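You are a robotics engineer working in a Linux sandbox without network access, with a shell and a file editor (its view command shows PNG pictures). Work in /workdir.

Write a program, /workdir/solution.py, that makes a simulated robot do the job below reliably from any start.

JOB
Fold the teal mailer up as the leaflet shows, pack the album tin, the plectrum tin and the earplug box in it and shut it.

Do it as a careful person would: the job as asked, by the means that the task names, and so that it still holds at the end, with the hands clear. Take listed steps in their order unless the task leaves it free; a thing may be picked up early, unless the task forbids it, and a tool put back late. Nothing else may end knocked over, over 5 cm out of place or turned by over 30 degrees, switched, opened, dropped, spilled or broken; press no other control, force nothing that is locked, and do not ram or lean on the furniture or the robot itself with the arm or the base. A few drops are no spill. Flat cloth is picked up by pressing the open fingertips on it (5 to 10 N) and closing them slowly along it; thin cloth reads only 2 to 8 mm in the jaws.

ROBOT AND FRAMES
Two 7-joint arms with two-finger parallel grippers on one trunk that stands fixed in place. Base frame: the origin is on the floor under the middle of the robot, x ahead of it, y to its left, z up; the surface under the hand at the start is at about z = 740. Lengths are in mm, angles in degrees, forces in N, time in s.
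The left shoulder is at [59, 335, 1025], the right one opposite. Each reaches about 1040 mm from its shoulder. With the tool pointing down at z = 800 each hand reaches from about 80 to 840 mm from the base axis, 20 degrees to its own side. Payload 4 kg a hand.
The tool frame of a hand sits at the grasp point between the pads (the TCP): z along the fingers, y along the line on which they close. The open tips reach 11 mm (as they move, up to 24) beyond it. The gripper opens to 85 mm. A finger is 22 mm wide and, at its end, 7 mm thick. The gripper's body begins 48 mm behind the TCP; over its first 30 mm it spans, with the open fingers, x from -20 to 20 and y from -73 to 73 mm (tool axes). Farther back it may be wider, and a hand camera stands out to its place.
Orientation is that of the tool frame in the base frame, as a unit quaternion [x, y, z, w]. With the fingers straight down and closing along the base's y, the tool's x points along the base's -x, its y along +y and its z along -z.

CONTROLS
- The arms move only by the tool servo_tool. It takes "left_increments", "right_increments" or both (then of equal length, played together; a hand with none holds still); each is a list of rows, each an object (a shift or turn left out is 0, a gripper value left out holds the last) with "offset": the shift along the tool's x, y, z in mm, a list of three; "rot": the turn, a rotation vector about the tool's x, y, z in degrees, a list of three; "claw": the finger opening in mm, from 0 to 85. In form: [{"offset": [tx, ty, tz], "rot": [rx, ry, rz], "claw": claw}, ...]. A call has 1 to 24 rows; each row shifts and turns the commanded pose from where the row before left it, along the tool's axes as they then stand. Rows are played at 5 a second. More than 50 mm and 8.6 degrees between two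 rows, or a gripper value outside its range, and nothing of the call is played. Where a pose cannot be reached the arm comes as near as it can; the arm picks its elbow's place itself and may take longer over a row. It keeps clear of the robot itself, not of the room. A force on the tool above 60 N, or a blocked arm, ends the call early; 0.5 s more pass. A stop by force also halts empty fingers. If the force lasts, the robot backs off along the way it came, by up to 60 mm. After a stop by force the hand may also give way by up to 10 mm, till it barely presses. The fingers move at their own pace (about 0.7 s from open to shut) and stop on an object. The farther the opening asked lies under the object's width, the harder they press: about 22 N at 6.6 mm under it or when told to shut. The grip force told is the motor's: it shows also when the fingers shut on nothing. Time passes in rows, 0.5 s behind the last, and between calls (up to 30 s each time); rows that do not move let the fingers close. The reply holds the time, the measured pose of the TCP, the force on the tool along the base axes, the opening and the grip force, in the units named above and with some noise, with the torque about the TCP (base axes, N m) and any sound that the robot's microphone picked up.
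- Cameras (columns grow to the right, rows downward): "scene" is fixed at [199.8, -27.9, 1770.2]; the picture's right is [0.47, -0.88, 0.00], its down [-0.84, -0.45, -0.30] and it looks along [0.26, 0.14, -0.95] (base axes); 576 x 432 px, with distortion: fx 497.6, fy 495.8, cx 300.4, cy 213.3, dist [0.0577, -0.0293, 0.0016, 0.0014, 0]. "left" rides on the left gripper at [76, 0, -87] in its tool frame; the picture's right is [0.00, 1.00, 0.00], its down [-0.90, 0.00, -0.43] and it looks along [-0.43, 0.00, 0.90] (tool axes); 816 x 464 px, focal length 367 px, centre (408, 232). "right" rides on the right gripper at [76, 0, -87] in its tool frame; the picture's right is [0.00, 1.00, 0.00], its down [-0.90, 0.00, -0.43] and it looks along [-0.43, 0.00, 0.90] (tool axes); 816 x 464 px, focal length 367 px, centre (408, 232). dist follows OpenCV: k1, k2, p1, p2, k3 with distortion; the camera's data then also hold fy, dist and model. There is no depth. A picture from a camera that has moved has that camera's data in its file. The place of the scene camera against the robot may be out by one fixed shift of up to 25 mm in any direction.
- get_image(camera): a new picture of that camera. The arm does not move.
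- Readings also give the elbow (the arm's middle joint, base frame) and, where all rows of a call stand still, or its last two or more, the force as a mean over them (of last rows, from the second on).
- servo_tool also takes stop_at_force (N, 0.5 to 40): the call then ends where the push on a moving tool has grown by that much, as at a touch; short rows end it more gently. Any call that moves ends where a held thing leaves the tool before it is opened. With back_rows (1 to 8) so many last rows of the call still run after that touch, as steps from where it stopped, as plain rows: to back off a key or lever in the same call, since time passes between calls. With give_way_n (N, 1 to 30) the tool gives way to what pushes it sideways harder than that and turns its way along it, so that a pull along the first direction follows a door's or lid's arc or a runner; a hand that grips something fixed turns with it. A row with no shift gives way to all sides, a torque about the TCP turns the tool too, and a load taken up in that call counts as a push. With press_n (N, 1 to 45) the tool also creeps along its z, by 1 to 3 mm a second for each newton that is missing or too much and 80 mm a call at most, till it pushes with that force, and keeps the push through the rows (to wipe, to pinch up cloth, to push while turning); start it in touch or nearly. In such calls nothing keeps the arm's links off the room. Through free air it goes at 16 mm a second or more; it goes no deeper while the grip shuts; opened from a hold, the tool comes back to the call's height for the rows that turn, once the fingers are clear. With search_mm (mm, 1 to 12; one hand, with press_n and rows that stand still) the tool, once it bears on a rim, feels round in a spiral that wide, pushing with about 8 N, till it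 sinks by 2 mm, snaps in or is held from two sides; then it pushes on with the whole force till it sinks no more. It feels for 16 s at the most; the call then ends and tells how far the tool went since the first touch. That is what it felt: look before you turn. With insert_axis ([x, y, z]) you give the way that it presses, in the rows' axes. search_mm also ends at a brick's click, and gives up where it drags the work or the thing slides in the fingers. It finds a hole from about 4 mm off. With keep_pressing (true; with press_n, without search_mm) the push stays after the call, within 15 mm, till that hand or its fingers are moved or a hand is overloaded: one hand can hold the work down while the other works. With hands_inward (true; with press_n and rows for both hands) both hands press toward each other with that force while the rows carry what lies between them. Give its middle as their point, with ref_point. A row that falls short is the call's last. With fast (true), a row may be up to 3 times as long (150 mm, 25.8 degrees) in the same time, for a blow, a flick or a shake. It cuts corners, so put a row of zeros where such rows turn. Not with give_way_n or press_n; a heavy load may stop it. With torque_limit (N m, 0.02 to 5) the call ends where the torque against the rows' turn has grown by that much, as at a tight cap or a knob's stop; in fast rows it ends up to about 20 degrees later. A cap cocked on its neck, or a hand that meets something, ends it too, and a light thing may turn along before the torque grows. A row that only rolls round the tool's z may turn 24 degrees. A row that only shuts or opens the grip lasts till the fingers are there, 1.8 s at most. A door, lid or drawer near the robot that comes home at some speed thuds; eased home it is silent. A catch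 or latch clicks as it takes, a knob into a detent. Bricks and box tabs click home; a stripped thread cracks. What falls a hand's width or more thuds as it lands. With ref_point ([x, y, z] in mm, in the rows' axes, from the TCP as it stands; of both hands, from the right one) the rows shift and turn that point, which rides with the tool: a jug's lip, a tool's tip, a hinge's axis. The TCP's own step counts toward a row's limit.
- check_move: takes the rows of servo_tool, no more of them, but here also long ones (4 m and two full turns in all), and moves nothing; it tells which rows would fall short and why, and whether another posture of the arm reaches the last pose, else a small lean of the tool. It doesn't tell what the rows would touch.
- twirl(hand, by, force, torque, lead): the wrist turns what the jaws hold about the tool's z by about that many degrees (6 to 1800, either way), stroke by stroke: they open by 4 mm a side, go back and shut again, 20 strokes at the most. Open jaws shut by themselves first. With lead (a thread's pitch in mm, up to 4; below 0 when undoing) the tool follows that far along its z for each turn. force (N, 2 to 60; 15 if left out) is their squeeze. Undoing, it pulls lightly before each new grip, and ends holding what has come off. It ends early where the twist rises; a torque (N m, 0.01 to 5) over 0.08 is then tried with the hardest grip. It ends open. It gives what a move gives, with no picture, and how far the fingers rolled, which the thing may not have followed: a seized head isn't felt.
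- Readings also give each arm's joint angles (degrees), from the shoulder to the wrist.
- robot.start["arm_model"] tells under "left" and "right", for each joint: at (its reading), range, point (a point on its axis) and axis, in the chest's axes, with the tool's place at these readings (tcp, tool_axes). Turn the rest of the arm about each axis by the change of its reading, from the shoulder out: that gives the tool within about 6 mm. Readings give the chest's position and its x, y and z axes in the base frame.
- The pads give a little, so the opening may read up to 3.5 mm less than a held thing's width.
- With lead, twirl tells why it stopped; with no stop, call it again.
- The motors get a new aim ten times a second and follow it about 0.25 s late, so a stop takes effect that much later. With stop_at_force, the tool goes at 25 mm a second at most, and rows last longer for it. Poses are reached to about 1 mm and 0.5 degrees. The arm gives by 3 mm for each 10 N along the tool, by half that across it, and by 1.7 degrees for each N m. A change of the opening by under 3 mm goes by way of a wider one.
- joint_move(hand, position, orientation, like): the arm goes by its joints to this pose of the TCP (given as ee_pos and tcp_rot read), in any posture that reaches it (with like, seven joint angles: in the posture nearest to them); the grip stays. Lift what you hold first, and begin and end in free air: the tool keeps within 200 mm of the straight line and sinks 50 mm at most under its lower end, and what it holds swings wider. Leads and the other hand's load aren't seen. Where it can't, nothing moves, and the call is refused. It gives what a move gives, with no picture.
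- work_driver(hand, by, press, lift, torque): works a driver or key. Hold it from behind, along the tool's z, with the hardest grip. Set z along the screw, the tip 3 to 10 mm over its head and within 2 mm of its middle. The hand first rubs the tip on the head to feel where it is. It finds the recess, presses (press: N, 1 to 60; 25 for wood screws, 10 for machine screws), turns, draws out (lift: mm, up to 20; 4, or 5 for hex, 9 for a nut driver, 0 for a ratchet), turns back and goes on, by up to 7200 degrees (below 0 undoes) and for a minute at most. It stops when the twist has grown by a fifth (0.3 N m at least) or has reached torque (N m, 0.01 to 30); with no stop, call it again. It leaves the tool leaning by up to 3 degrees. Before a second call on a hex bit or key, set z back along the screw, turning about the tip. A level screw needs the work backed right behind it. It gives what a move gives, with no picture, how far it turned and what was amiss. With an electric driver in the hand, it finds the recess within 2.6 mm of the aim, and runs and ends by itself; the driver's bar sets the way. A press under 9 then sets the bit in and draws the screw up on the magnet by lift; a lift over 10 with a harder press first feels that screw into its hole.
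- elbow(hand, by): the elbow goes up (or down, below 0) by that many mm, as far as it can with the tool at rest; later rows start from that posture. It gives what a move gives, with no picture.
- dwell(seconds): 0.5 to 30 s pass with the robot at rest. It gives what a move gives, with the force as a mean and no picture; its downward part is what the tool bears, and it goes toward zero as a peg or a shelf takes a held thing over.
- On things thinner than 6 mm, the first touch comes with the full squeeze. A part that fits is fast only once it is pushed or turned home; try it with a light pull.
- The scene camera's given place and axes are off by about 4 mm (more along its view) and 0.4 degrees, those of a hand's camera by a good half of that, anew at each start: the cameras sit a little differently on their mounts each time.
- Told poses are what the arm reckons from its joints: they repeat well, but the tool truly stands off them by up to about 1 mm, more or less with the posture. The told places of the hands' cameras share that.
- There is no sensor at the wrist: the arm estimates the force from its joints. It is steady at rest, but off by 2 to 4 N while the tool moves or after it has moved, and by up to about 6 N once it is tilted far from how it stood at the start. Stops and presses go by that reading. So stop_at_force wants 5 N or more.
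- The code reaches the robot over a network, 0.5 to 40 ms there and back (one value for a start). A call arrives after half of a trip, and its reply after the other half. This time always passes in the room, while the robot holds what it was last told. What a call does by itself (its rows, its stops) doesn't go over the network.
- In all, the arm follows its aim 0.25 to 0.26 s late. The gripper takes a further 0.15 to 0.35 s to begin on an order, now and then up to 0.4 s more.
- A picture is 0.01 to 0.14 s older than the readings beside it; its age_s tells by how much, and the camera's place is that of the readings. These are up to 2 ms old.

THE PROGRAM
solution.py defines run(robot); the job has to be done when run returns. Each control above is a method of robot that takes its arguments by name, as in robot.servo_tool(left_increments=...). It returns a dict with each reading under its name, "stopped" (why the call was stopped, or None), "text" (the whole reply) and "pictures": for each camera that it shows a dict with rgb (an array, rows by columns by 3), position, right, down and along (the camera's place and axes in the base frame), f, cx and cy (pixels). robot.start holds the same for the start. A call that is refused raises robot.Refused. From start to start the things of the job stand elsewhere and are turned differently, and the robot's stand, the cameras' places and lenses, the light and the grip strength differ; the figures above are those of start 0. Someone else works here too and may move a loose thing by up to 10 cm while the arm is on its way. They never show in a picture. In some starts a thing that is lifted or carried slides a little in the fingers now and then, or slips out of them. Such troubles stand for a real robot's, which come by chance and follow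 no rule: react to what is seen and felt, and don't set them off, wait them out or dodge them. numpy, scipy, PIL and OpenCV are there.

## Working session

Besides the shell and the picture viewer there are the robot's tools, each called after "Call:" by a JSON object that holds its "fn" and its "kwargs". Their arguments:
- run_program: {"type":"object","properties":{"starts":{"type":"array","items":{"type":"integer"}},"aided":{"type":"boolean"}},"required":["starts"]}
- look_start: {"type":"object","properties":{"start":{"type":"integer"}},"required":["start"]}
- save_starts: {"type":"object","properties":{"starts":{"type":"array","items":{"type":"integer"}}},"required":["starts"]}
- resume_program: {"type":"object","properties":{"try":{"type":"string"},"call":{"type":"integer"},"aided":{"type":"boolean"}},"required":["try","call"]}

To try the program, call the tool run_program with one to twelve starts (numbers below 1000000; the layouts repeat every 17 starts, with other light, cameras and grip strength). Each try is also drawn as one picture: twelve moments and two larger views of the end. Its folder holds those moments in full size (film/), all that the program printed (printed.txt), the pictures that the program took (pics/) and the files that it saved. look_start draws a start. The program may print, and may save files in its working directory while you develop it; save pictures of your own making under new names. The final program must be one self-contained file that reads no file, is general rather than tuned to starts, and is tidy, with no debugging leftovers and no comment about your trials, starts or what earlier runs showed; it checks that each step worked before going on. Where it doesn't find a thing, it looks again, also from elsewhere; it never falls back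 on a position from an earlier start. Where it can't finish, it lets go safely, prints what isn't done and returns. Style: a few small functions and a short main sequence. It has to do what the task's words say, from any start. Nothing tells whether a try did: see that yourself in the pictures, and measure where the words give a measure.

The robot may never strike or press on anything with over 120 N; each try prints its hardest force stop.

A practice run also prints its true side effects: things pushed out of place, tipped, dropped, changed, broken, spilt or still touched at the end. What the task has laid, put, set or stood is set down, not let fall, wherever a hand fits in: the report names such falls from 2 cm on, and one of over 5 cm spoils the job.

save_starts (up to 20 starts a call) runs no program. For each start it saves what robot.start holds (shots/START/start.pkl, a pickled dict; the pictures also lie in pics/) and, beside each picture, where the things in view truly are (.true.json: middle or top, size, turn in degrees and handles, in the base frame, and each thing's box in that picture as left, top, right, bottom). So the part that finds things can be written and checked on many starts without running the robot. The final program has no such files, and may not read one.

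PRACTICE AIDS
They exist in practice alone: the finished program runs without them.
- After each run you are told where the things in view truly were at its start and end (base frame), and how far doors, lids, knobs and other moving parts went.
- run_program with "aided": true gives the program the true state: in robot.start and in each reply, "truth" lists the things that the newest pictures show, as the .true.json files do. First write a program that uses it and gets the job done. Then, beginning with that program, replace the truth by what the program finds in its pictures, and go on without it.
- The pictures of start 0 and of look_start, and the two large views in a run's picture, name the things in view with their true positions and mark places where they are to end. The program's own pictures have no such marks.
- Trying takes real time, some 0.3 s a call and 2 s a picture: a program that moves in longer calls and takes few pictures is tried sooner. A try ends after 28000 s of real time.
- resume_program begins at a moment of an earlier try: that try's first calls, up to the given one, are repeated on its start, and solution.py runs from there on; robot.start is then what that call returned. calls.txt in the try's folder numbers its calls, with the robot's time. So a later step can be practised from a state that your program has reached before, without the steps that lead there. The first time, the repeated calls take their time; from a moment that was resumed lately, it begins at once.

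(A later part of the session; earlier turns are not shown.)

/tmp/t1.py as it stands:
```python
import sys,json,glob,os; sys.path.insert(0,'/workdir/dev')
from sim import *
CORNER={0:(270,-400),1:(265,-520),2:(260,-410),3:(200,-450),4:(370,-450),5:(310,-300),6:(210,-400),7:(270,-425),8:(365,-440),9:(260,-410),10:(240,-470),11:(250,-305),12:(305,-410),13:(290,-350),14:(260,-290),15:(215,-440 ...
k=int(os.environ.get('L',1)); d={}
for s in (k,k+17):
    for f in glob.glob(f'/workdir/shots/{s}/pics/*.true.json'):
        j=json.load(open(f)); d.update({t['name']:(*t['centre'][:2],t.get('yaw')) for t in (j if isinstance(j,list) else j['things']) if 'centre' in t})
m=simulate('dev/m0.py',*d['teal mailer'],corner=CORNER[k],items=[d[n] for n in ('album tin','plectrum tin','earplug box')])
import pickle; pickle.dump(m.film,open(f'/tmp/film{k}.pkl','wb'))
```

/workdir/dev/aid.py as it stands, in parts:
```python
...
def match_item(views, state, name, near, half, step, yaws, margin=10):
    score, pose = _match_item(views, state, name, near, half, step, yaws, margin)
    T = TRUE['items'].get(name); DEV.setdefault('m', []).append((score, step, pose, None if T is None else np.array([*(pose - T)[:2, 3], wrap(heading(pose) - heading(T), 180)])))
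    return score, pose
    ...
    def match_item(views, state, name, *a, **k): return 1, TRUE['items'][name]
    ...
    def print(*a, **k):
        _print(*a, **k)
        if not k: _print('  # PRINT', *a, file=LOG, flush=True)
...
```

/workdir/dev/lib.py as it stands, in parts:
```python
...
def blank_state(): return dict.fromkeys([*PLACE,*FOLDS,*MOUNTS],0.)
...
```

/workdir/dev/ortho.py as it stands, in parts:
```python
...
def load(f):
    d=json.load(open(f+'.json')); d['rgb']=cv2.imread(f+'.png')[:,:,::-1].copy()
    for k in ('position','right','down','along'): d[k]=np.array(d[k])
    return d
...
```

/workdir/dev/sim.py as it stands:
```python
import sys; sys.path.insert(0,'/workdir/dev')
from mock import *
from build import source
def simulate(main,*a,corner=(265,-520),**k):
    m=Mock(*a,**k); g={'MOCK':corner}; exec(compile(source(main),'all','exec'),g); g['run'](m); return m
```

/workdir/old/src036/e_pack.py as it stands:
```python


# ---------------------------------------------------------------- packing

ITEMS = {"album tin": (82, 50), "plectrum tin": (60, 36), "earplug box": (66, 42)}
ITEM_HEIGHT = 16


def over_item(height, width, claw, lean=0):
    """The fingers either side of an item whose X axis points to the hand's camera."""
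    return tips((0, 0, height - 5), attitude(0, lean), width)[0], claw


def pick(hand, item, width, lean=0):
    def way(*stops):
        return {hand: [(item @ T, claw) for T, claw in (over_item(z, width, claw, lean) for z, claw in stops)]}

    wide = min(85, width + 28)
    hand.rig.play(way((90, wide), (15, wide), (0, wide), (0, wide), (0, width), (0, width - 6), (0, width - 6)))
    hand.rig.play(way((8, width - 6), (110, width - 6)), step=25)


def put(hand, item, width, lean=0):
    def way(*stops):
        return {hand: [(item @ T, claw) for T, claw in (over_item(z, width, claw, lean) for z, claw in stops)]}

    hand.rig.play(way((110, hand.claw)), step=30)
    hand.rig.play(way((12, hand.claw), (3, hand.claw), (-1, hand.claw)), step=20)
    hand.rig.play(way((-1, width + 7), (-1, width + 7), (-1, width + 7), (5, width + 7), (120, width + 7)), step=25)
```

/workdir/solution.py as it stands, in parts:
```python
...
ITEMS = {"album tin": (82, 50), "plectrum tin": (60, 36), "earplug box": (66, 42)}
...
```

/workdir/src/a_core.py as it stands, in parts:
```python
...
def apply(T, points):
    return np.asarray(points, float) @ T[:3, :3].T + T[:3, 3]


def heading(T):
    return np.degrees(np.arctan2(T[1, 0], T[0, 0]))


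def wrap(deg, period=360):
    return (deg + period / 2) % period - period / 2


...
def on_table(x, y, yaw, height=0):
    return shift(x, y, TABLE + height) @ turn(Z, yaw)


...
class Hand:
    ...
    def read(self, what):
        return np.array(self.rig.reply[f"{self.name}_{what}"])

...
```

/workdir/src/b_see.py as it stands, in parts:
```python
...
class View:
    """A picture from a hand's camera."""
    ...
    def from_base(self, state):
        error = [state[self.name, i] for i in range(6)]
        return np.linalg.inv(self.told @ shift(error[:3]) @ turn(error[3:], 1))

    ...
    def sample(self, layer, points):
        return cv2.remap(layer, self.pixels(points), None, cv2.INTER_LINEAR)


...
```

```bash
cd /workdir && cat src/d_fold.py src/e_pack.py
```

```text
# ---------------------------------------------------------------- folding

def lift_off(hand, height=70):
    claw = 85 if hand.claw else 0
    hand.rig.play({hand: [(hand.aim, claw), (shift(0, 0, height) @ hand.aim, claw)]})


def pinches(hand):
    return 1 < hand.read("gripper_width") < 14


def pin_floor(hand, frame, y):
    hand.go(frame, [tips((30, y, z), attitude(270, 40, -6)) for z in (110, 20, 8, 2, -7)])


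def pin_side(hand, frame):
    hand.go(frame, [tips((185, 0, CARD + z), attitude(180, 58), 60, x=-11) for z in (70, 13, 2, -6, -15)])


def at_edge(radius, angle, camera, up=0, roll=0, yaw=0, finger=0, claw=54):
    """Two fingers side by side behind a panel. Its crease is the X axis and it lies toward -Y."""
    point = apply(turn(X, -angle), (finger * (claw / 2 + 3), -radius, 0))
    spot = (finger * (claw / 2 + 3), 11, up - tip_reach(claw))
    return shift(point) @ turn(Z, yaw) @ turn(Y, roll) @ shift(np.negative(spot)) @ attitude(camera), claw


def pry(hand, crease, length, camera):
    """Raise a flat panel's edge: one finger rubs it up until the other can get below it."""
    def first(gap, height, roll, yaw):
        T, claw = at_edge(length + gap, 0, camera, 0, roll, yaw, -1)
        return shift(0, 0, height) @ T, claw

    hand.go(crease, [first(10, z, -1, -7) for z in (60, 14, 3, -1, -1)]
            + [first(gap, -0.7, -1, -7) for gap in (2, -3, -6)])
    give = (hand.aim - hand.pose())[:3, 3] @ crease[:3, 1]
    hand.go(crease @ shift(0, np.clip(6 - give, -2, 3), 0),
            [first(-6, -0.7, -1, -7), first(-6, 5, 3.5, -7), first(-7, 11, 9, -5), first(-5, 13, 10.5, 2), first(-1, 13, 10.5, 7)])


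def swing(length, angles, camera):
    """Carry a pried panel round by its edge."""
    return [at_edge(length - np.interp(a, (15, 40), (6, 3)), a, camera, np.interp(a, (10, 40), (10, 14)),
                    *np.interp(a, (25, 70), (1, 0)) * np.array((10.5, 7)), 1) for a in angles]


def lift_panel(hand, crease, length, camera, angle):
    pry(hand, crease, length, camera)
    hand.go(crease, swing(length, np.linspace(np.degrees(14 / length), angle, 10), camera))


def on_wing(back, lid, claw, out=0, tilt=0):
    """The fingers either side of the lid's right wing."""
    T, _ = tips((84, 178, CARD / 2), turn(Z, 20) @ attitude(90, 90))
    wing = panel_poses(np.eye(4), {"back": back, "lid": lid, "right wing": tilt})["right wing"]
    return wing @ T @ shift(0, 0, -out), claw


def lift_lid(box, table):
    """Swing the lid and back wall up once, so that they stay off the table."""
    hand, holder = box.rig.right, box.rig.left
    crease = box.frame @ turn(Z, 180) @ shift(0, -54, 0)
    hand.go(crease, [(shift(0, 0, 100) @ at_edge(235, 0, 270)[0], 54)])
    pin_floor(holder, box.frame, np.clip(table.front + 25 - box["x"], -20, 0))
    lift_panel(hand, crease, 239.5, 270, 90)
    hand.go(crease, swing(245, (75, 60, 45), 270) + swing(285, (48,), 270))
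    hand.go(box.frame, [(shift(230, 150, 240) @ attitude(130, 45), 70)])
    box.look(hand, {"back": 42})
    check(box["back"] > 25, "the lid did not come up")


def raise_back(box, table):
    """Take the lid by a wing, draw the blank to where it is folded and bend the back wall well past upright."""
    rig, hand, holder = box.rig, box.rig.right, box.rig.left
    if box["back"] < 25:
        lay_out(box, table)
        lift_lid(box, table)
    else:
        pin_side(holder, box.frame)
    back, lid, goal = box["back"], box["lid"], table.places()[1]
    hand.go(box.frame, [on_wing(back, lid, 70, out, 14) for out in (150, 80, 0)] + [on_wing(back, lid, 0, 0, 14)] * 4)
    check(pinches(hand), "the fingers missed the lid's wing")
    hand.go(box.frame, [on_wing(back + (95 - back) * part, lid * (1 - part), 0) for part in np.linspace(0.2, 1, 8)]
            + [on_wing(angle, 0, 0) for angle in (85, 75, 65, 55, 45)])
    lift_off(holder)
    hand.go(goal, [on_wing(45, 0, 0)], step=14)
    box.look(holder, {"x": goal[0, 3], "y": goal[1, 3], "yaw": -90, "back": 45, "lid": 0})
    pin_side(holder, box.frame)
    hand.go(box.frame, [on_wing(b, np.interp(b, (80, 157), (0, -64)), 0) for b in np.linspace(50, 157, 14)])
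    rig.wait(6)
    hand.go(box.frame, [on_wing(b, lid, 0) for b, lid in ((145, -52), (130, -30), (115, -5), (100, -5), (86, -18))])
    hand.go(box.frame, [on_wing(86, -18, 50)] * 3 + [on_wing(86, -18, 50, 130)])
    lift_off(holder)
    box.look(expect={"back": 82, "lid": -20, "left back ear": -12, "right back ear": -12})
    check(box["back"] > 74, "the back wall does not stay up")


def raise_front(box, table):
    rig, hand, holder = box.rig, box.rig.right, box.rig.left
    crease = box.frame @ shift(0, -54, 0)
    if box["front"] < 28:
        hand.go(crease, [(shift(0, 0, 100) @ at_edge(80, 0, 270)[0], 54)])
        pin_floor(holder, box.frame, 5)
        lift_panel(hand, crease, 70, 270, 70)
        hand.go(crease, swing(75, (50, 30), 270) + [at_edge(78, 10, 270)])
        lift_off(holder, 110)
    else:
        hand.go(crease, [(shift(0, 0, z) @ at_edge(78, 10, 270)[0], 54) for z in (100, 0)])
    pin_side(holder, box.frame)
    hand.go(crease, [at_edge(56, angle, 270) for angle in (25, 40, 55, 70, 85, 100, 115, 128, 138, 146, 158)])
    rig.wait(6)
    hand.go(crease, [at_edge(56, angle, 270, claw=70) for angle in (158, 120, 100, 80, 60)] + [at_edge(120, 55, 270, claw=70)])
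    lift_off(holder)
    box.look(expect={"front": 87, "left front ear": -12, "right front ear": -12})
    check(box["front"] > 79, "the front wall does not stay up")


def hold_back(hand, frame, angle):
    """Pinch the back wall from the side, set it upright and press it on the table."""
    def on_wall(angle, claw, x=61, z=45):
        return turn(X, angle - 90, (0, 54, 0)) @ tips((x, 54, z), attitude(180, 76))[0], claw

    hand.go(frame, [on_wall(angle, 70, 190, 80), on_wall(angle, 70, 130, 52), on_wall(angle, 70)] + [on_wall(angle, 0)] * 4)
    hand.go(frame, [on_wall(87.5, 0), on_wall(87.5, 0, z=35)], step=5)
    check(pinches(hand), "the fingers missed the back wall")


def hold_side(hand, frame):
    """Pinch a finished side wall from above and press it on the table."""
    def on_wall(z, claw):
        return tips((80, -20, z), attitude(270, 0, -20), claw)

    hand.go(frame, [on_wall(120, 45), on_wall(50, 45)] + [on_wall(48, 0)] * 4 + [on_wall(43, 0), on_wall(39, 0)])
    check(pinches(hand), "the fingers missed the side wall")


def fold_ear(hand, frame, end):
    """end is -1 for the front ear, 1 for the back one."""
    def behind(angle, gap=0):
        c, s = np.cos(np.radians(angle)), np.sin(np.radians(angle))
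        offset = gap + 1.3 + max(5.5 * abs(s) + 6.5 * abs(c), 10 * abs(c))
        att = turn(Z, end * np.interp(angle, (30, 90), (15, 0))) @ attitude(180, 60)
        return tips((80 + 38 * c + offset * s, end * (55 - 38 * s + offset * c), 15.5), att)

    start, _ = behind(0, 30)
    hand.go(frame, [(shift(60, 0, 30) @ start, 0), (start, 0)] + [behind(a) for a in np.linspace(0, 152, 13)])
    hand.rig.wait(4)
    hand.go(frame, [behind(125), behind(100), behind(90, 30), (shift(0, 0, 30) @ behind(90, 75)[0], 0)])


def set_upright(box, hand, wall, end):
    """Nudge the front or back wall until its ear lies low enough for the side wall to roll over it."""
    def outside(x, y):
        return tips((x, end * y, 45), attitude(180, 76))

    for stop in (60, 57):
        if box[wall] > 86.3:
            return
        hand.go(box.frame, [outside(150, 88)] + [outside(66, y) for y in (88, 72, 64, stop)])
        hand.rig.wait(1.5)
        hand.go(box.frame, [outside(66, 85), outside(165, 85)])
        box.look(hand)


def astride(rolled):
    """One fingertip outside the upright outer wall, the other on the inner wall, rolled over by so much."""
    top = min(90, 0.8 * rolled)
    pose = panel_poses(np.eye(4), {"right wall": 90, "right top": top, "right inner": rolled - top})["right inner"]
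    upper = apply(pose, (161.2 + np.interp(rolled, (60, 80), (20, 16)), -10, 0))
    lean = np.interp(rolled, (60, 130), (62, 40))
    claw = (85 - upper[0]) / np.cos(np.radians(lean))
    return tips(upper - np.interp(rolled, (90, 120), (0, 5)) * Z, attitude(270, lean), claw, y=claw / 2)


def raise_side(hand, frame):
    """Stand the outer wall up and break the two creases above it."""
    crease = frame @ turn(Z, 90 * hand.sign) @ shift(0, -83.3, 0)
    ridge = crease @ shift(0, 0, 76)
    lift_panel(hand, crease, 149.5, 90, 88)
    hand.go(ridge, [at_edge(58, a, 90) for a in np.linspace(105, 190, 8)])
    hand.rig.wait(2)
    hand.go(ridge, [at_edge(r, a, 90, claw=62) for r, a in ((58, 190), (58, 160), (58, 130), (58, 100), (100, 70), (170, 35))])


def roll_side(hand, frame):
    """Roll the inner wall over, draw its foot along the floor to the slots and press the tabs home."""
    def over_wall(claw, z, lean=0):
        return tips((85 - max(claw, 9.5) / 2, -10, z), attitude(270, lean), claw)

    (T, claw), clicks = astride(60), hand.rig.clicks
    hand.go(frame, [(shift(130, 0, -10) @ T, claw)])
    hand.go(frame, [(shift(60, 0, -8) @ T, claw), (T, claw)], step=20)
    hand.go(frame, [astride(a) for a in (70, 85, 100, 115, 130)] + [over_wall(34, 33, 20), over_wall(34, 22), over_wall(34, 12)], step=8)
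    hand.go(frame, [over_wall(claw, z) for claw, z in ((27, 12), (21, 12), (15, 14), (9, 15), (5, 15)) for _ in range(2)])
    for _ in range(3):
        hand.rig.play({hand: [(hand.pose(), 15)] * 4})
        hand.go(frame, [over_wall(15, 33)] + [over_wall(0, 33)] * 3)
        hand.go(frame, [over_wall(0, 20)], step=4)
        if hand.rig.clicks > clicks:
            break
    hand.draw_back(30, 110)


def fold_side(box, table, side):
    hand = getattr(box.rig, side)
    if box.locked(side):
        return
    if box.locked(hand.other.name):
        hold_side(hand.other, box.frame)
    else:
        hold_back(hand.other, box.frame, box["back"])
    box.look(hand)
    if box[f"{side} wall"] < 20:
        for end, ear in ((-1, f"{side} front ear"), (1, f"{side} back ear")):
            if box[ear] < 75:
                fold_ear(hand, box.frame, end)
                box.look(hand, {ear: 86})
                check(box[ear] > 70, f"the {ear} does not stay folded")
        set_upright(box, hand, "back", 1)
        set_upright(box, hand, "front", -1)
        raise_side(hand, box.frame)
        box.look(hand, {f"{side} wall": 48, f"{side} top": 52})
        check(box[f"{side} wall"] > 25, f"the {side} wall did not come up")
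    roll_side(hand, box.frame)
    hand.other.draw_back()
    box.look(expect={f"{side} wall": 90, f"{side} top": 82, f"{side} inner": 98})
    check(box.locked(side), f"the {side} wall's tabs are not in their slots")


# ---------------------------------------------------------------- moving and packing the things

def hand_for(rig, pose):
    return rig.left if pose[1, 3] > 0 else rig.right


def over_item(hand, top, width, height, lean):
    """The hand so far above its grasp of a thing. It leans to its camera, or to its shoulder if it has to stretch."""
    if not 25 < hand.sign * heading(top) % 360 <= 205:
        top = top @ turn(Z, 180)
    homeward = (hand.shoulder - top[:2, 3]) @ top[:2, :2]
    stretch = np.linalg.norm(homeward) - np.sqrt(718 ** 2 - (height + 40) ** 2)
    out, back = unit(homeward) * stretch / 5.3 if stretch > 0 else (lean, 0)
    return top @ tips((0, 0, height + 3 + abs(back) / 2.6 + abs(out) / 15 - ITEM_HEIGHT), attitude(0, out, back), width)[0]


def holds(hand, name):
    return abs(hand.read("gripper_width") - ITEMS[name][1]) < 3


def pick(table, name, lean):
    """Look at a thing from close by and lift it. Gives the hand, and the pose of the thing's top in its frame."""
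    rig, width = table.box.rig, ITEMS[name][1]
    for _ in range(5):
        top = table.items[name]
        hand = hand_for(rig, top)
        views = rig.views({hand: over_item(hand, top, width, 170, 0)})
        top = spot_item(views, table.box.state, name, top, 220)
        if top is None:
            table.survey()
            continue
        table.items[name], wide = top, min(85, width + 26)
        above, near, grasp = (over_item(hand, top, width, height, lean) for height in (70, 22, 0))
        rig.play({hand: [(above, wide), (near, wide)]})
        rig.play({hand: [(grasp, wide - 6)]}, stop_at_force=10)
        if distance(hand.pose(), grasp) < 7:
            rig.play({hand: [(grasp, claw) for claw in (width + 8, width, width - 6.5, width - 6.5, width - 6.5)]})
        if holds(hand, name):
            rig.play({hand: [(shift(0, 0, 8) @ grasp, hand.claw), (above, hand.claw)]}, step=25)
        if holds(hand, name):
            pitch = np.degrees(np.arctan2(-grasp[2, 0], -grasp[2, 2]))
            return hand, np.linalg.inv(tips((0, 0, apply(grasp, tip_reach(width) * Z)[2] - top[2, 3]), attitude(0, pitch), width)[0])
        hand.draw_back(85, 40)
    raise Failed(f"the {name} cannot be picked up")


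def put(hand, name, grasp, start):
    """Lower a held thing from so high, and let go if it gets down."""
    rig, wide = hand.rig, ITEMS[name][1] + 8
    rig.play({hand: [(shift(0, 0, start) @ grasp, hand.claw)]}, step=30)
    rig.play({hand: [(shift(0, 0, -1) @ grasp, hand.claw)]}, stop_at_force=9)
    if not holds(hand, name) or distance(hand.pose(), grasp) > 20:
        return False
    rig.play({hand: [(shift(0, 0, z) @ hand.aim, wide) for z in (0, 0, 0, 0, 5, start + 20)]}, step=25)
    return True


def move_item(table, name, top):
    rig = table.box.rig
    rig.play({hand: [(shift(440, -330 * hand.sign, 1050) @ attitude(180), 85)] for hand in rig.hands})
    hand, grip = pick(table, name, 0)
    check(put(hand, name, top @ np.linalg.inv(grip), 50), f"the {name} was not set down")
    table.items[name] = top


def seen_grip(hand, state, name, grip):
    """How a held thing now sits in the fingers, in which it may have slid or turned."""
    view, pose = hand.rig.view(hand), hand.pose()
    fits = []
    for pitch in range(-24, 25, 4):
        turned = turn(Y, pitch, (0, 0, 15)) @ grip
        score, top = match_item([view], state, name, pose @ turned, 75, 0.75, (0, 180), margin=-3)
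        fits.append((score - abs(pitch) / 400, turned @ shift((np.linalg.inv(pose @ turned) @ top)[0, 3], 0, 0)))
    score, seen = max(fits, key=lambda fit: fit[0])
    return seen if score > 0.5 else grip


def seen_inside(box, hand, name, top):
    views = box.rig.views({hand: box.frame @ shift(0, -20, 170) @ attitude(270, 8)})
    score, seen = match_item(views, box.state, name, top, 120, 1.25, range(0, 360, 6), margin=-3)
    return score > 0.55 and np.all(abs(np.linalg.inv(box.frame) @ seen)[:2, 3] < (62, 40))


def pack(box, table, name):
    """Lay a thing on the floor of the mailer, or on those packed before it."""
    rig = box.rig
    hand, grip = pick(table, name, 8)
    top = box.frame @ shift(0, 2, CARD + ITEM_HEIGHT * (len(table.packed) + 1)) @ turn(Z, -90)
    depth = TABLE + 108 - top[2, 3]
    way = [(hand.aim, hand.claw), *hand.place(box.frame, [(shift(200, -15, 125) @ attitude(270), hand.claw)]),
           (shift(0, 0, depth) @ top @ np.linalg.inv(grip), hand.claw)]
    rig.play({hand: way[1:]}, step=30)
    inside = holds(hand, name) and put(hand, name, top @ np.linalg.inv(seen_grip(hand, box.state, name, grip)), depth)
    if holds(hand, name):
        rig.play({hand: way[::-1]}, step=30)
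        put(hand, name, shift(0, 0, -70) @ hand.aim, 70)
    check(seen_inside(box, hand, name, top) or inside, f"the {name} did not get into the mailer")
    table.packed.append(name)
    del table.items[name]
    box.look()
```

```bash
cd /workdir && cat src/f_shut.py src/g_main.py dev/aid.py dev/build.py
```

```text
# ---------------------------------------------------------------- shutting

def lid_pose(lid, flap=0):
    """The poses of the lid and of its flap, the lid leaning forward from upright by so much."""
    poses = panel_poses(np.eye(4), {"back": 90, "lid": lid, "flap": flap})
    return poses["lid"], poses["flap"]


def crease_flap(hand, frame, lid, flap):
    def on_flap(lid, flap, claw, x=38):
        return lid_pose(lid, flap)[1] @ tips((x, 269, CARD / 2), attitude(270, 90))[0] @ turn(Z, 180), claw

    hand.go(frame, [on_flap(lid, flap, 70, 150), on_flap(lid, flap, 70)] + [on_flap(lid, flap, 0)] * 4)
    hand.go(frame, [on_flap(8, flap, 0)] * 4 + [on_flap(-12, a, 0) for a in np.linspace(flap, 106, 14)])
    hand.rig.wait(2)
    hand.go(frame, [on_flap(-12, a, 0) for a in (95, 85, 75, 62)] + [on_flap(-12, 62, 50)] * 3 + [on_flap(-12, 62, 50, 170)])


def fold_wing(hand, frame, lid):
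    """Push a wing round with one finger, then squeeze it against the lid with the other finger behind that."""
    def behind(angle, gap=0, out=0):
        c, s = np.cos(np.radians(angle)), np.sin(np.radians(angle))
        offset = gap + 1.3 + 3.5 * s + 8 * max(c, 0)
        claw = 70 if angle < 100 else 42 * s + np.interp(angle, (100, 140), (25, 3))
        T, _ = tips((42 * c + offset * s + out, offset * c - 42 * s, 36), attitude(180, 76), claw, y=-claw / 2)
        return shift(72.1, 54, 72.3) @ turn(X, lid) @ T, claw

    hand.go(frame, [behind(0, 20, 70), behind(0, 20)] + [behind(a) for a in (*np.linspace(0, 160, 17), 160)])
    hand.rig.wait(4)
    hand.go(frame, [behind(a) for a in (145, 130, 115, 100, 90)] + [behind(90, 80)])


def prepare_lid(box, table):
    """Fold the tuck flap and then both wings, with the other hand holding the box."""
    for hand in box.rig.hands:
        wing = f"{hand.name} wing"
        if box[wing] > 87:
            continue
        hold_side(hand.other, box.frame)
        box.look(hand)
        if box["flap"] < 35 and box[wing] < 25:
            crease_flap(hand, box.frame, box.lid, box["flap"])
            box.look(hand, {"flap": 57, "lid": -12})
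            check(box["flap"] > 35, "the tuck flap does not stay folded")
        fold_wing(hand, box.frame, box.lid)
        hand.other.draw_back()
        box.look(expect={wing: 93})
        check(box[wing] > 85, f"the {wing} does not stay folded")


def pin_ridge(hand, frame):
    hand.go(frame, [tips((x, -8, z), attitude(180, 58), 50, x=-11) for x, z in ((130, 130), (81, 88), (81, 76), (81.5, 67))])


def over_corner(lid, flap, on_flap, on_lid):
    """One fingertip on the outside of the flap and the other behind the lid, each so far from the crease between them."""
    lid_T, flap_T = lid_pose(lid, flap)
    front = apply(flap_T, (0, 229.5 + on_flap, 0))
    _, back, up = apply(lid_T, (0, 229.5 - on_lid, 0)) - front
    claw = np.hypot(back, up)
    return tips(front, attitude(0, 0, -np.degrees(np.arctan2(up, back))), claw, y=claw / 2)


def shut_lid(box, table):
    """Keep the flap bent under while the lid goes down, so that it passes inside the front wall, then press the lid home."""
    def behind_flap(angle, lean, up=0):
        return tips(apply(lid_pose(box.lid, angle)[1], (0, 229.5 + 44, 0)) + up * Z, attitude(0, 0, -lean), 66, y=33)

    def on_lid(lid, lean=0, far=48):
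        return tips(apply(lid_pose(lid)[0], (0, 229.5 - far, 0)), attitude(0, 0, -lean), 76, y=-38)

    hand, holder = box.rig.right, box.rig.left
    pin_ridge(holder, box.frame)
    box.look(hand)
    frame, tilt = box.frame, max(box.lid, 0)
    hand.go(frame, [(shift(150, 0, 290) @ attitude(camera), 66) for camera in (120, 10)])
    jammed = False
    if box.lid < 70:
        hand.go(frame, [behind_flap(box["flap"] - 15, tilt / 2, up) for up in (45, 0)])
        way = [behind_flap(angle, lean + tilt / 2) for angle, lean in ((70, -4), (90, -8), (106, -12))]
        lids = (-20, 20, 40, 50, 60, 66, 72)
        stages = ((108, 44, 16), (112, 44, 22), (115, 44, 30), (116, 42, 35), (116, 38, 41), (115, 31, 45), (111, 22, 48))
        for lid in (box.lid, box.lid, *(lid for lid in (0, *lids[1:]) if lid > box.lid)):
            way.append(over_corner(lid, *(np.interp(lid, lids, values) for values in zip(*stages))))
        jammed = hand.go(frame, way + [on_lid(73, 4)] * 2, step=10, stop_at_force=18)
    else:
        hand.go(frame, [(shift(0, 0, 40) @ on_lid(70)[0], 76)])
    if not jammed:
        hand.go(frame, [on_lid(lid) for lid in (82, 88, 97)], step=10, stop_at_force=18)
        box.rig.wait(8)
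    box.rig.play({hand: [(shift(0, 0, z) @ hand.aim, 76) for z in (4, 10, 30)]}, step=15)
    hand.go(frame, [(shift(x, 0, 280) @ attitude(camera), 76) for x, camera in ((0, 0), (150, 120))])
    lift_off(holder)
    box.look(expect={"lid": 88, "flap": 92})
    check(box.lid > 84 and box["flap"] > 80, "the lid does not stay shut")


# ---------------------------------------------------------------- the job

STEPS = [("fold the back wall up", raise_back),
         ("fold the front wall up", raise_front),
         ("fold the right side", fold_side, "right"),
         ("fold the left side", fold_side, "left"),
         *((f"pack the {name}", pack, name) for name in ITEMS),
         ("fold the tuck flap and the wings", prepare_lid),
         ("shut the lid", shut_lid)]


def take_stock(box, table):
    """Look everything over, as at the start and after a step that went wrong."""
    box.rig.get_ready()
    table.survey()
    box.look()
    if box["back"] > 25 and not box.locked("left"):
        make_room(table, [box.frame])


def run(robot):
    rig = Rig(robot)
    box = Mailer(rig)
    table = Table(box)
    steps, failures = list(STEPS), 0
    while steps and failures < 4:
        what, step, *details = steps[0]
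        try:
            if failures or table.front is None:
                take_stock(box, table)
            step(box, table, *details)
            steps, failures = steps[1:], 0
        except Failed as trouble:
            print(f"Could not {what}: {trouble}.")
            rig.let_go()
            failures += 1
    print("Not done: " + ", ".join(step[0] for step in steps) + "." if steps else "The mailer is folded, packed and shut.")

# ================= practice only: logging and true state
import pickle, sys
LOG = sys.stdout if 'MOCK' in globals() else open('log.txt', 'w')
def log(*a):
    print(*[' '.join('%.1f' % v for v in x).join('[]') if isinstance(x, np.ndarray) else '%.1f' % x if isinstance(x, float) else x for x in a], file=LOG, flush=True)
TRUE_NAMES = {'front wall': 'front', 'back wall': 'back', 'lid': 'lid', 'tuck flap': 'flap'}
for _s in ('left', 'right'):
    TRUE_NAMES.update({f'{_s} {a}': f'{_s} {b}' for a, b in {'front ear': 'front ear', 'back ear': 'back ear', 'lid wing': 'wing', 'outer wall': 'wall', 'wall top': 'top', 'inner wall': 'inner'}.items()})
SHORT = {n: n if ' ' not in n else n[0].upper() + {'front ear': 'fe', 'back ear': 'be'}.get(n.split(' ', 1)[1], n.split()[1]) for n in PANELS}
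def true_state(reply):
    if 'mock' in reply:
        T, folds, items = reply['mock']
        return on_table(*T[:2, 3], heading(T)), folds, items, np.degrees(np.arccos(min(1, T[2, 2])))
    things = {t['name']: t for t in reply.get('truth') or []}
    if 'teal mailer' not in things: return None, {TRUE_NAMES[n[12:]]: t['now'] for n, t in things.items() if n[12:] in TRUE_NAMES}, {}, 0
    parts = {TRUE_NAMES[n[12:]]: t for n, t in things.items() if n[12:] in TRUE_NAMES}
    folds = {n: t['now'] for n, t in parts.items()}
    m = things['teal mailer']; a = [0j]; b = [complex(*m['centre'][:2])]; poses = panel_poses(np.eye(4), folds)
    for n, t in parts.items():
        p = PANELS[n][0]
        while p in folds: p = PANELS[p][0]
        if p != 'floor': continue
        y = {'front ear': -90.2, 'back ear': 90.2, 'wing': 175.9}.get(n.split(' ', 1)[-1], PANELS[n][1][1])
        a.append(complex(*apply(poses[n], (PANELS[n][1][0], y, 1.3))[:2])); b.append(complex(*t['pivot'][:2]))
    a, b = np.array(a), np.array(b); q = np.sum((b - b.mean()) * np.conj(a - a.mean())) + 3300 * np.exp(1j * np.radians(m['yaw'])); q /= abs(q); o = b.mean() - q * a.mean()
    items = {n: shift(t['centre']) @ turn(Z, t['yaw']) @ turn(X, t['tilt']) for n, t in things.items() if n in ('album tin', 'plectrum tin', 'earplug box')}
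    return on_table(o.real, o.imag, np.degrees(np.angle(q))), folds, items, m['tilt']
_call = Rig.call
HIST = []; SEEN = {}; TRUE = {'F': None, 'folds': {}, 'items': {}}; DEV = {}
def logged(self, control, **kw):
    r = _call(self, control, **kw); F, folds, items, tilt = true_state(r)
    TRUE['folds'].update(folds); TRUE['items'].update(items); TRUE['F'] = F if F is not None else TRUE['F']
    box, table = DEV.get('box'), DEV.get('table')
    if HIST and box is not None: HIST[-1].update(state={k: float(v) for k, v in box.state.items()}, table=pickle.dumps({k: v for k, v in vars(table).items() if k != 'box'}))
    HIST.append({'n': CALL0 + len(HIST) + 1, 'control': control, 'reply': {k: v for k, v in r.items() if k not in ('pictures', 'arm_model')}, 'aim': {h.name: (h.aim.tolist(), float(h.claw)) for h in self.hands}, 'camera': kw.get('camera'),
                 'where': [f.f_code.co_name for f in iter_frames() if f.f_code.co_name not in ('logged', 'play', 'go', 'wait', '<genexpr>', '<listcomp>', 'iter_frames', 'view', 'views', 'look_logged')][:3]})
    out = [HIST[-1]['n'], '%.0fs' % r['clock'], HIST[-1]['where'][0]]
    G = F if F is not None else box.frame if box is not None else np.eye(4)
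    for h in self.hands:
        if h.name + '_increments' in kw and out[2] not in ('look', 'search'):
            w = float(h.read('gripper_width'))
            out += [h.name[0].upper(), apply(np.linalg.inv(G) @ h.pose(), (0, 0, tip_reach(w))), 'e', G[:3, :3].T @ (h.pose() - h.aim)[:3, 3], 'w', w]
            if 'mock' not in r: out += ['F', G[:3, :3].T @ h.read('wrist_force')]
    if F is not None:
        now = np.array([*F[:2, 3], heading(F), tilt])
        if np.abs(now - SEEN.get('pose', 0)).max() > 1.2: out += ['BOX', now]; SEEN['pose'] = now
    for n, a in folds.items():
        if abs(a - SEEN.get(n, 0)) > 1.5: out.append('%s=%.0f' % (SHORT[n], a)); SEEN[n] = a
    for n, T in items.items():
        if n not in SEEN or distance(T, SEEN[n]) > 4: out += [n[:3], T[:3, 3] - TABLE * Z]; SEEN[n] = T
    out += ['!' + l[:170] for l in r['text'].split('\n') if l and not l.startswith(('left_', 'right_', 'chest', 'clock', 'taken')) and 'joints allow' not in l and 'mean' not in l]
    out += ['{%s %.0f}' % kv for kv in r.get('notes', {}).items() if kv[0][0] == '!' or ('pad' not in kv[0] and 'finger' not in kv[0] and kv[1] > .05)]
    if len(out) > 3: log(*out)
    return r
def iter_frames():
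    f = sys._getframe()
    while f: yield f; f = f.f_back
Rig.call = logged
def truth_now():
    return {**TRUE['folds'], **(place_of(TRUE['F']) if TRUE['F'] is not None else {})}
_look, _fit_edges, _match_item, _table_init, _measure = Mailer.look, fit_edges, match_item, Table.__init__, Table.measure
METS = []
def fit_edges(*a):
    s, met = _fit_edges(*a); METS.append('%.2f' % met); return s, met
def look_logged(self, hand=None, expect=()):
    METS.clear()
    try: _look(self, hand, expect)
    finally:
        HIST[-1]['look'] = dict(expect), 1 if hand else 2
        t = truth_now(); err = {k: wrap(self[k] - t[k]) for k in t}
        log('  # met', *METS, 'place', np.array([self[k] for k in PLACE]), *['%s:%.0f' % (SHORT[k], self[k]) for k in dict.fromkeys([*dict(expect), 'front', 'back']) if k in FOLDS and abs(self[k]) > 3],
            *(['err', np.array([err.get(k, 99) for k in PLACE]), *['%s%+.1f' % (SHORT[k], e) for k, e in err.items() if k in FOLDS and abs(e) > (1 if k in ('front', 'back') else 3)]] if t else []))
Mailer.look = look_logged
def match_item(views, state, name, near, half, step, yaws, margin=10):
    score, pose = _match_item(views, state, name, near, half, step, yaws, margin)
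    T = TRUE['items'].get(name); DEV.setdefault('m', []).append((score, step, pose, None if T is None else np.array([*(pose - T)[:2, 3], wrap(heading(pose) - heading(T), 180)])))
    return score, pose
def told(f):
    def g(*a):
        DEV['m'] = []; r = f(*a); m = DEV['m']; name = next(x for x in a if isinstance(x, str))
        if m: b = max((x for x in m if x[1] == m[-1][1]), key=lambda x: x[0]); log('  #', f.__name__, name, 'first %.2f best %.2f' % (m[0][0], b[0]), b[2][:2, 3], 'err', b[3], *([r[0, 3], heading(turn(X, 90) @ r)] if f.__name__ == 'seen_grip' else []))
        return r
    return g
spot_item, seen_grip, seen_inside = map(told, (spot_item, seen_grip, seen_inside))
def measure(self, views):
    _measure(self, views); log('  # table', float(self.front), float(self.right), [p[:2, 3].round().tolist() for p in self.places()], 'mounts', np.array([self.box[k] for k in MOUNTS]), METS)
Table.measure = measure
def table_init(self, box):
    _table_init(self, box); DEV.update(box=box, table=self)
    if RESUME:
        for h in box.rig.hands: h.aim, h.claw = np.array(RESUME['aim'][h.name][0]), RESUME['aim'][h.name][1]
        box.state.update(RESUME['state']); vars(self).update(pickle.loads(RESUME['table']))
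Table.__init__ = table_init
CALL0 = 0; RESUME = None
_print = print
if 'MOCK' in globals():
    Rig.view = lambda *a: None
    def _look(self, hand, expect): self.views([hand] if hand else self.rig.hands, {**self.state, **dict(expect)}); self.state.update(truth_now())
    Mailer.look = lambda self, hand=None, expect=(): _look(self, hand, expect)
    Mailer.find = lambda self, views: self.state.update(truth_now()) or self.views(self.rig.hands, self.state)
    def _measure(self, views):
        self.front, self.right = MOCK; self.clutter = np.vstack([np.mgrid[500:800:20, 170:600:20].reshape(2, -1).T, np.mgrid[120:380:20, 1020:1200:20].reshape(2, -1).T]) + MOCK
    def spot_item(views, state, name, *a): T = TRUE['items'][name]; return on_table(*T[:2, 3], heading(T), 16)
    def seen_grip(hand, state, name, grip): return grip
    def match_item(views, state, name, *a, **k): return 1, TRUE['items'][name]
else:
    def print(*a, **k):
        _print(*a, **k)
        if not k: _print('  # PRINT', *a, file=LOG, flush=True)
_run = run
def run(robot):
    import traceback
    try: main(robot) if 'main' in globals() else _run(robot)
    except Exception: log(traceback.format_exc()[-900:])
    if 'MOCK' not in globals(): pickle.dump(HIST, open('hist.pkl', 'wb'))
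def dev_start(robot):
    rig = Rig(robot); box = Mailer(rig); return rig, box, Table(box)
"""build.py main.py [try call] : solution.py = src parts + aid + dev main"""
import sys,glob,pickle,os
os.chdir('/workdir')
def source(main):
    return ''.join(open(f).read() for f in sorted(glob.glob('src/*.py')))+open('dev/aid.py').read()+open(main).read()
if __name__=='__main__':
    s=source(sys.argv[1])
    if len(sys.argv)>2:
        d=(glob.glob('runs/'+sys.argv[2]) or glob.glob('runs/%03d_*'%int(sys.argv[2])))[0]; n=int(sys.argv[3]); h=next(h for h in pickle.load(open(d+'/hist.pkl','rb')) if h['n']==n)
        s+='\nCALL0=%d\nRESUME=%r\n'%(n,{k:h[k] for k in ('aim','state','table')}); print(os.path.basename(d),n)
    open('solution.py','w').write(s); compile(s,'s','exec')
```

```bash
cd /workdir && cat dev/lib.py dev/sub.py dev/last.sh dev/lg.sh dev/ml.sh dev/mk.sh; ls /tmp/t1.py; ls shots/1 shots/1/pics
```

```text
import sys,pickle,glob,time,json,os
os.chdir('/workdir'); sys.path.insert(0,'/workdir/dev'); MOCK=1
for _f in sorted(glob.glob('src/[abc]*.py')): exec(compile(open(_f).read(),_f,'exec'))
_s=open('dev/aid.py').read(); exec(_s[:_s.index('_call = Rig.call')])
def hist(d): return pickle.load(open(glob.glob('runs/'+d)[0]+'/hist.pkl','rb'))
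def blank_state(): return dict.fromkeys([*PLACE,*FOLDS,*MOUNTS],0.)
def views_of(h):
    out=[]
    for n,p in (h['pic'] or {}).items():
        if n!='scene': v=View(n,p); v.rgb=np.array(p['rgb']); out.append(v)
    return out
def draw(view,state,scale=2,span=3,crop=True):
    shown,across,miss=match_edges(view,state,span); p=view.pixels(strokes_at(view.panels(state))[0,shown])
    im=cv2.resize(view.rgb[:,:,::-1],None,fx=scale,fy=scale,interpolation=cv2.INTER_CUBIC)
    for q,m in zip(p,miss): cv2.circle(im,np.int32(((q+.5)*scale-.5)*16),16,(0,255,255) if abs(m)<2 else (0,0,255),-1,cv2.LINE_AA,4)
    if crop and len(p):
        a=np.maximum(0,(p.min(0)-15)*scale).astype(int); b=((p.max(0)+15)*scale).astype(int); im=im[a[1]:b[1],a[0]:b[0]]
    return im
def sheet(ims,cols,path='/tmp/a.png'):
    H=max(i.shape[0] for i in ims); W=max(i.shape[1] for i in ims); M=np.zeros((-(-len(ims)//cols)*H,cols*W,3),np.uint8)
    for k,im in enumerate(ims): M[k//cols*H:k//cols*H+im.shape[0],k%cols*W:k%cols*W+im.shape[1]]=im
    cv2.imwrite(path,M)
def sub(f,*pairs):
    f='/workdir/'+f; s=open(f).read()
    for a,b in zip(pairs[::2],pairs[1::2]):
        assert s.count(a)==1,(f,a,s.count(a)); s=s.replace(a,b)
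    open(f,'w').write(s)
def between(f,a,b,new):
    f='/workdir/'+f; s=open(f).read(); i=s.index(a); j=s.index(b,i) if b else len(s); open(f,'w').write(s[:i]+new+s[j:])
#!/bin/bash
# last.sh [n pictures] [cols] [scale]
cd /workdir; D=$(ls -d runs/* | tail -1); date +%T; cut -c1-230 $D/log.txt
[ -n "$1" ] && python3 dev/mont.py /tmp/a.png ${2:-3} ${3:-.7} $(ls $D/pics/*.png | tail -$1)
true
#!/bin/bash
# lg.sh dirpattern [from] [to]
cd /workdir; for D in runs/$1; do echo "== $D"; awk -v a=${2:-0} -v b=${3:-9999} '($1+0>=a && $1+0<=b) || $1+0==0' $D/log.txt | cut -c1-230; done
#!/bin/bash
# ml.sh layouts... : mock runs, two at a time, only warnings
cd /workdir; echo $@ | tr ' ' '\n' | xargs -P2 -I{} sh -c 'L={} python3 /tmp/t1.py > /tmp/l{}.txt 2>&1'
for k in $@; do echo "== $k"; sed -E 's/ e \[[^]]*\] w [-0-9.]+//g; s/\{[lr].link[ab]>(front|right wall|left wall|right wing) [0-9]+\}//g' /tmp/l$k.txt | grep -E "\{|Could|table|done|mailer is|Error|File|slide.*(BOX|alb|ple|ear)" | cut -c1-200; done
#!/bin/bash
cd /workdir; python3 $1 | cut -c1-250 | sed -E 's/ e \[[^]]*\] w [-0-9.]+//g' | grep -E "=|\{|click|Could|Not done|The mailer|Trace|Err|File|Fail|^ |^#"
/tmp/t1.py
shots/1:
pics
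start.pkl

shots/1/pics:
000_left.json
000_left.png
000_left.true.json
000_right.json
000_right.png
000_right.true.json
000_scene.json
000_scene.png
000_scene.true.json
```

```bash
cd /workdir && cp /tmp/t1.py dev/t1.py; cat /tmp/t1.py; python3 -c "
import json;d=json.load(open('shots/1/pics/000_scene.true.json'));print(type(d));print(json.dumps(d)[:1500])"
cat > /tmp/p1.py <<'E'
exec(open('/workdir/dev/lib.py').read())
def truth(s):
    out={}
    for c in ('scene','left','right'):
        d=json.load(open(f'shots/{s}/pics/000_{c}.true.json'))
        d=d if isinstance(d,list) else d['things']
        for t in d: out[t['name']]=t
    return out
for s in map(int,sys.argv[1:]):
    st=pickle.load(open(f'shots/{s}/start.pkl','rb')); T=truth(s)
    views=[View(n,st['pictures'][n]) for n in ('left','right')]
    state=blank_state(); line=[s]
    for name in ITEMS:
        t=T.get(name)
        if t is None: continue
        c=np.array([*t['centre'][:2],756]); vis=max(v.sample(v.clear,apply(v.from_base(state),c[None,None]))[0,0] for v in views)
        t0=time.time()
        s1,rough=match_item(views,state,name,on_table(540,50,0,16),700,2.5,range(0,360,12))
        s2,pose=max((match_item([view], state, name, rough, 70, 1, range(-12, 13, 2)) for view in views), key=lambda m: m[0])
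        line.append('%s v%d %.2f %.2f e%.0f,%.0f,%.0f'%(name[:3],vis,s1,s2,*(pose[:2,3]-c[:2]),wrap(heading(pose)-t['yaw'])))
    print(*line,'%.1fs'%(time.time()-t0),sep=' | ',flush=True)
E
python3 /tmp/p1.py 0 1 2 3
```

```text
import sys,json,glob,os; sys.path.insert(0,'/workdir/dev')
from sim import *
CORNER={0:(270,-400),1:(265,-520),2:(260,-410),3:(200,-450),4:(370,-450),5:(310,-300),6:(210,-400),7:(270,-425),8:(365,-440),9:(260,-410),10:(240,-470),11:(250,-305),12:(305,-410),13:(290,-350),14:(260,-290),15:(215,-440),16:(350,-450)}
k=int(os.environ.get('L',1)); d={}
for s in (k,k+17):
    for f in glob.glob(f'/workdir/shots/{s}/pics/*.true.json'):
        j=json.load(open(f)); d.update({t['name']:(*t['centre'][:2],t.get('yaw')) for t in (j if isinstance(j,list) else j['things']) if 'centre' in t})
m=simulate('dev/m0.py',*d['teal mailer'],corner=CORNER[k],items=[d[n] for n in ('album tin','plectrum tin','earplug box')])
import pickle; pickle.dump(m.film,open(f'/tmp/film{k}.pkl','wb'))
<class 'dict'>
{"time_s": 0.0, "things": [{"name": "teal mailer", "centre": [429.0, -82.0, 741.0], "size": [166.0, 108.0, 3.0], "yaw": -85.0, "tilt": 0, "foot_top_z": [740.0, 743.0], "box": [287, 169, 354, 236]}, {"name": "album tin", "centre": [444.0, 276.0, 748.0], "size": [82.0, 50.0, 16.0], "yaw": -146.0, "tilt": 0, "foot_top_z": [740.0, 756.0], "box": [210, 282, 244, 305]}, {"name": "teal mailer inside", "top": [433.0, -81.0, 743.0], "size": [122.0, 81.0], "yaw": -85.0}, {"name": "plectrum tin", "centre": [640.0, 145.0, 748.0], "size": [60.0, 36.0, 16.0], "yaw": -165.0, "tilt": 0, "foot_top_z": [740.0, 756.0], "box": [200, 200, 219, 217]}, {"name": "earplug box", "centre": [663.0, -289.0, 748.0], "size": [66.0, 42.0, 16.0], "yaw": 156.0, "tilt": 0, "foot_top_z": [740.0, 756.0], "box":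 [298, 89, 319, 114]}, {"name": "teal mailer left inner wall", "centre": [413.0, 114.0, 741.0], "handles": [[410.0, 141.0, 741.0]], "moves": "turns", "axis": [1.0, 0.09, 0.0], "pivot": [416.0, 79.0, 741.0], "now": 0.0, "shut_open": [90.0, 0.0], "box": [256, 235, 300, 277]}, {"name": "teal mailer left wall top", "centre": [416.0, 76.0, 741.0], "moves": "turns", "axis": [1.0, 0.09, 0.0], "pivot": [416.0, 72.0, 741.0], "now": 0.0, "shut_open": [90.0, 0.0], "box": [272, 234, 302, 257]}, {"name": "teal mailer left back ear", "centre": [508.0, 29.0, 741.0], "handles": [[503.0, 47.0, 741.0]], "moves": "turns", "axis": [1.0, 0.09, 0.0], "pivot": [513.0, 6.0, 741.0], "now": 0.0, "shut_open": [90.0, 0.0], "box": [26
0 | alb v0 0.45 0.46 e1,-0,-1 | ple v1 0.89 0.90 e0,-1,-2 | ear v1 0.69 0.69 e4,-0,0 | 2.5s
1 | alb v1 0.90 0.92 e2,0,-0 | ple v1 0.89 0.85 e-1,-5,1 | ear v1 0.67 0.68 e2,-0,0 | 2.3s
2 | alb v0 0.33 0.29 e238,-748,154 | ple v1 0.90 0.88 e-4,-2,1 | ear v1 0.54 0.48 e0,3,-2 | 2.3s
3 | alb v1 0.71 0.72 e0,-5,-0 | ple v1 0.86 0.85 e-0,-4,0 | ear v1 0.67 0.68 e2,1,-1 | 2.3s
```

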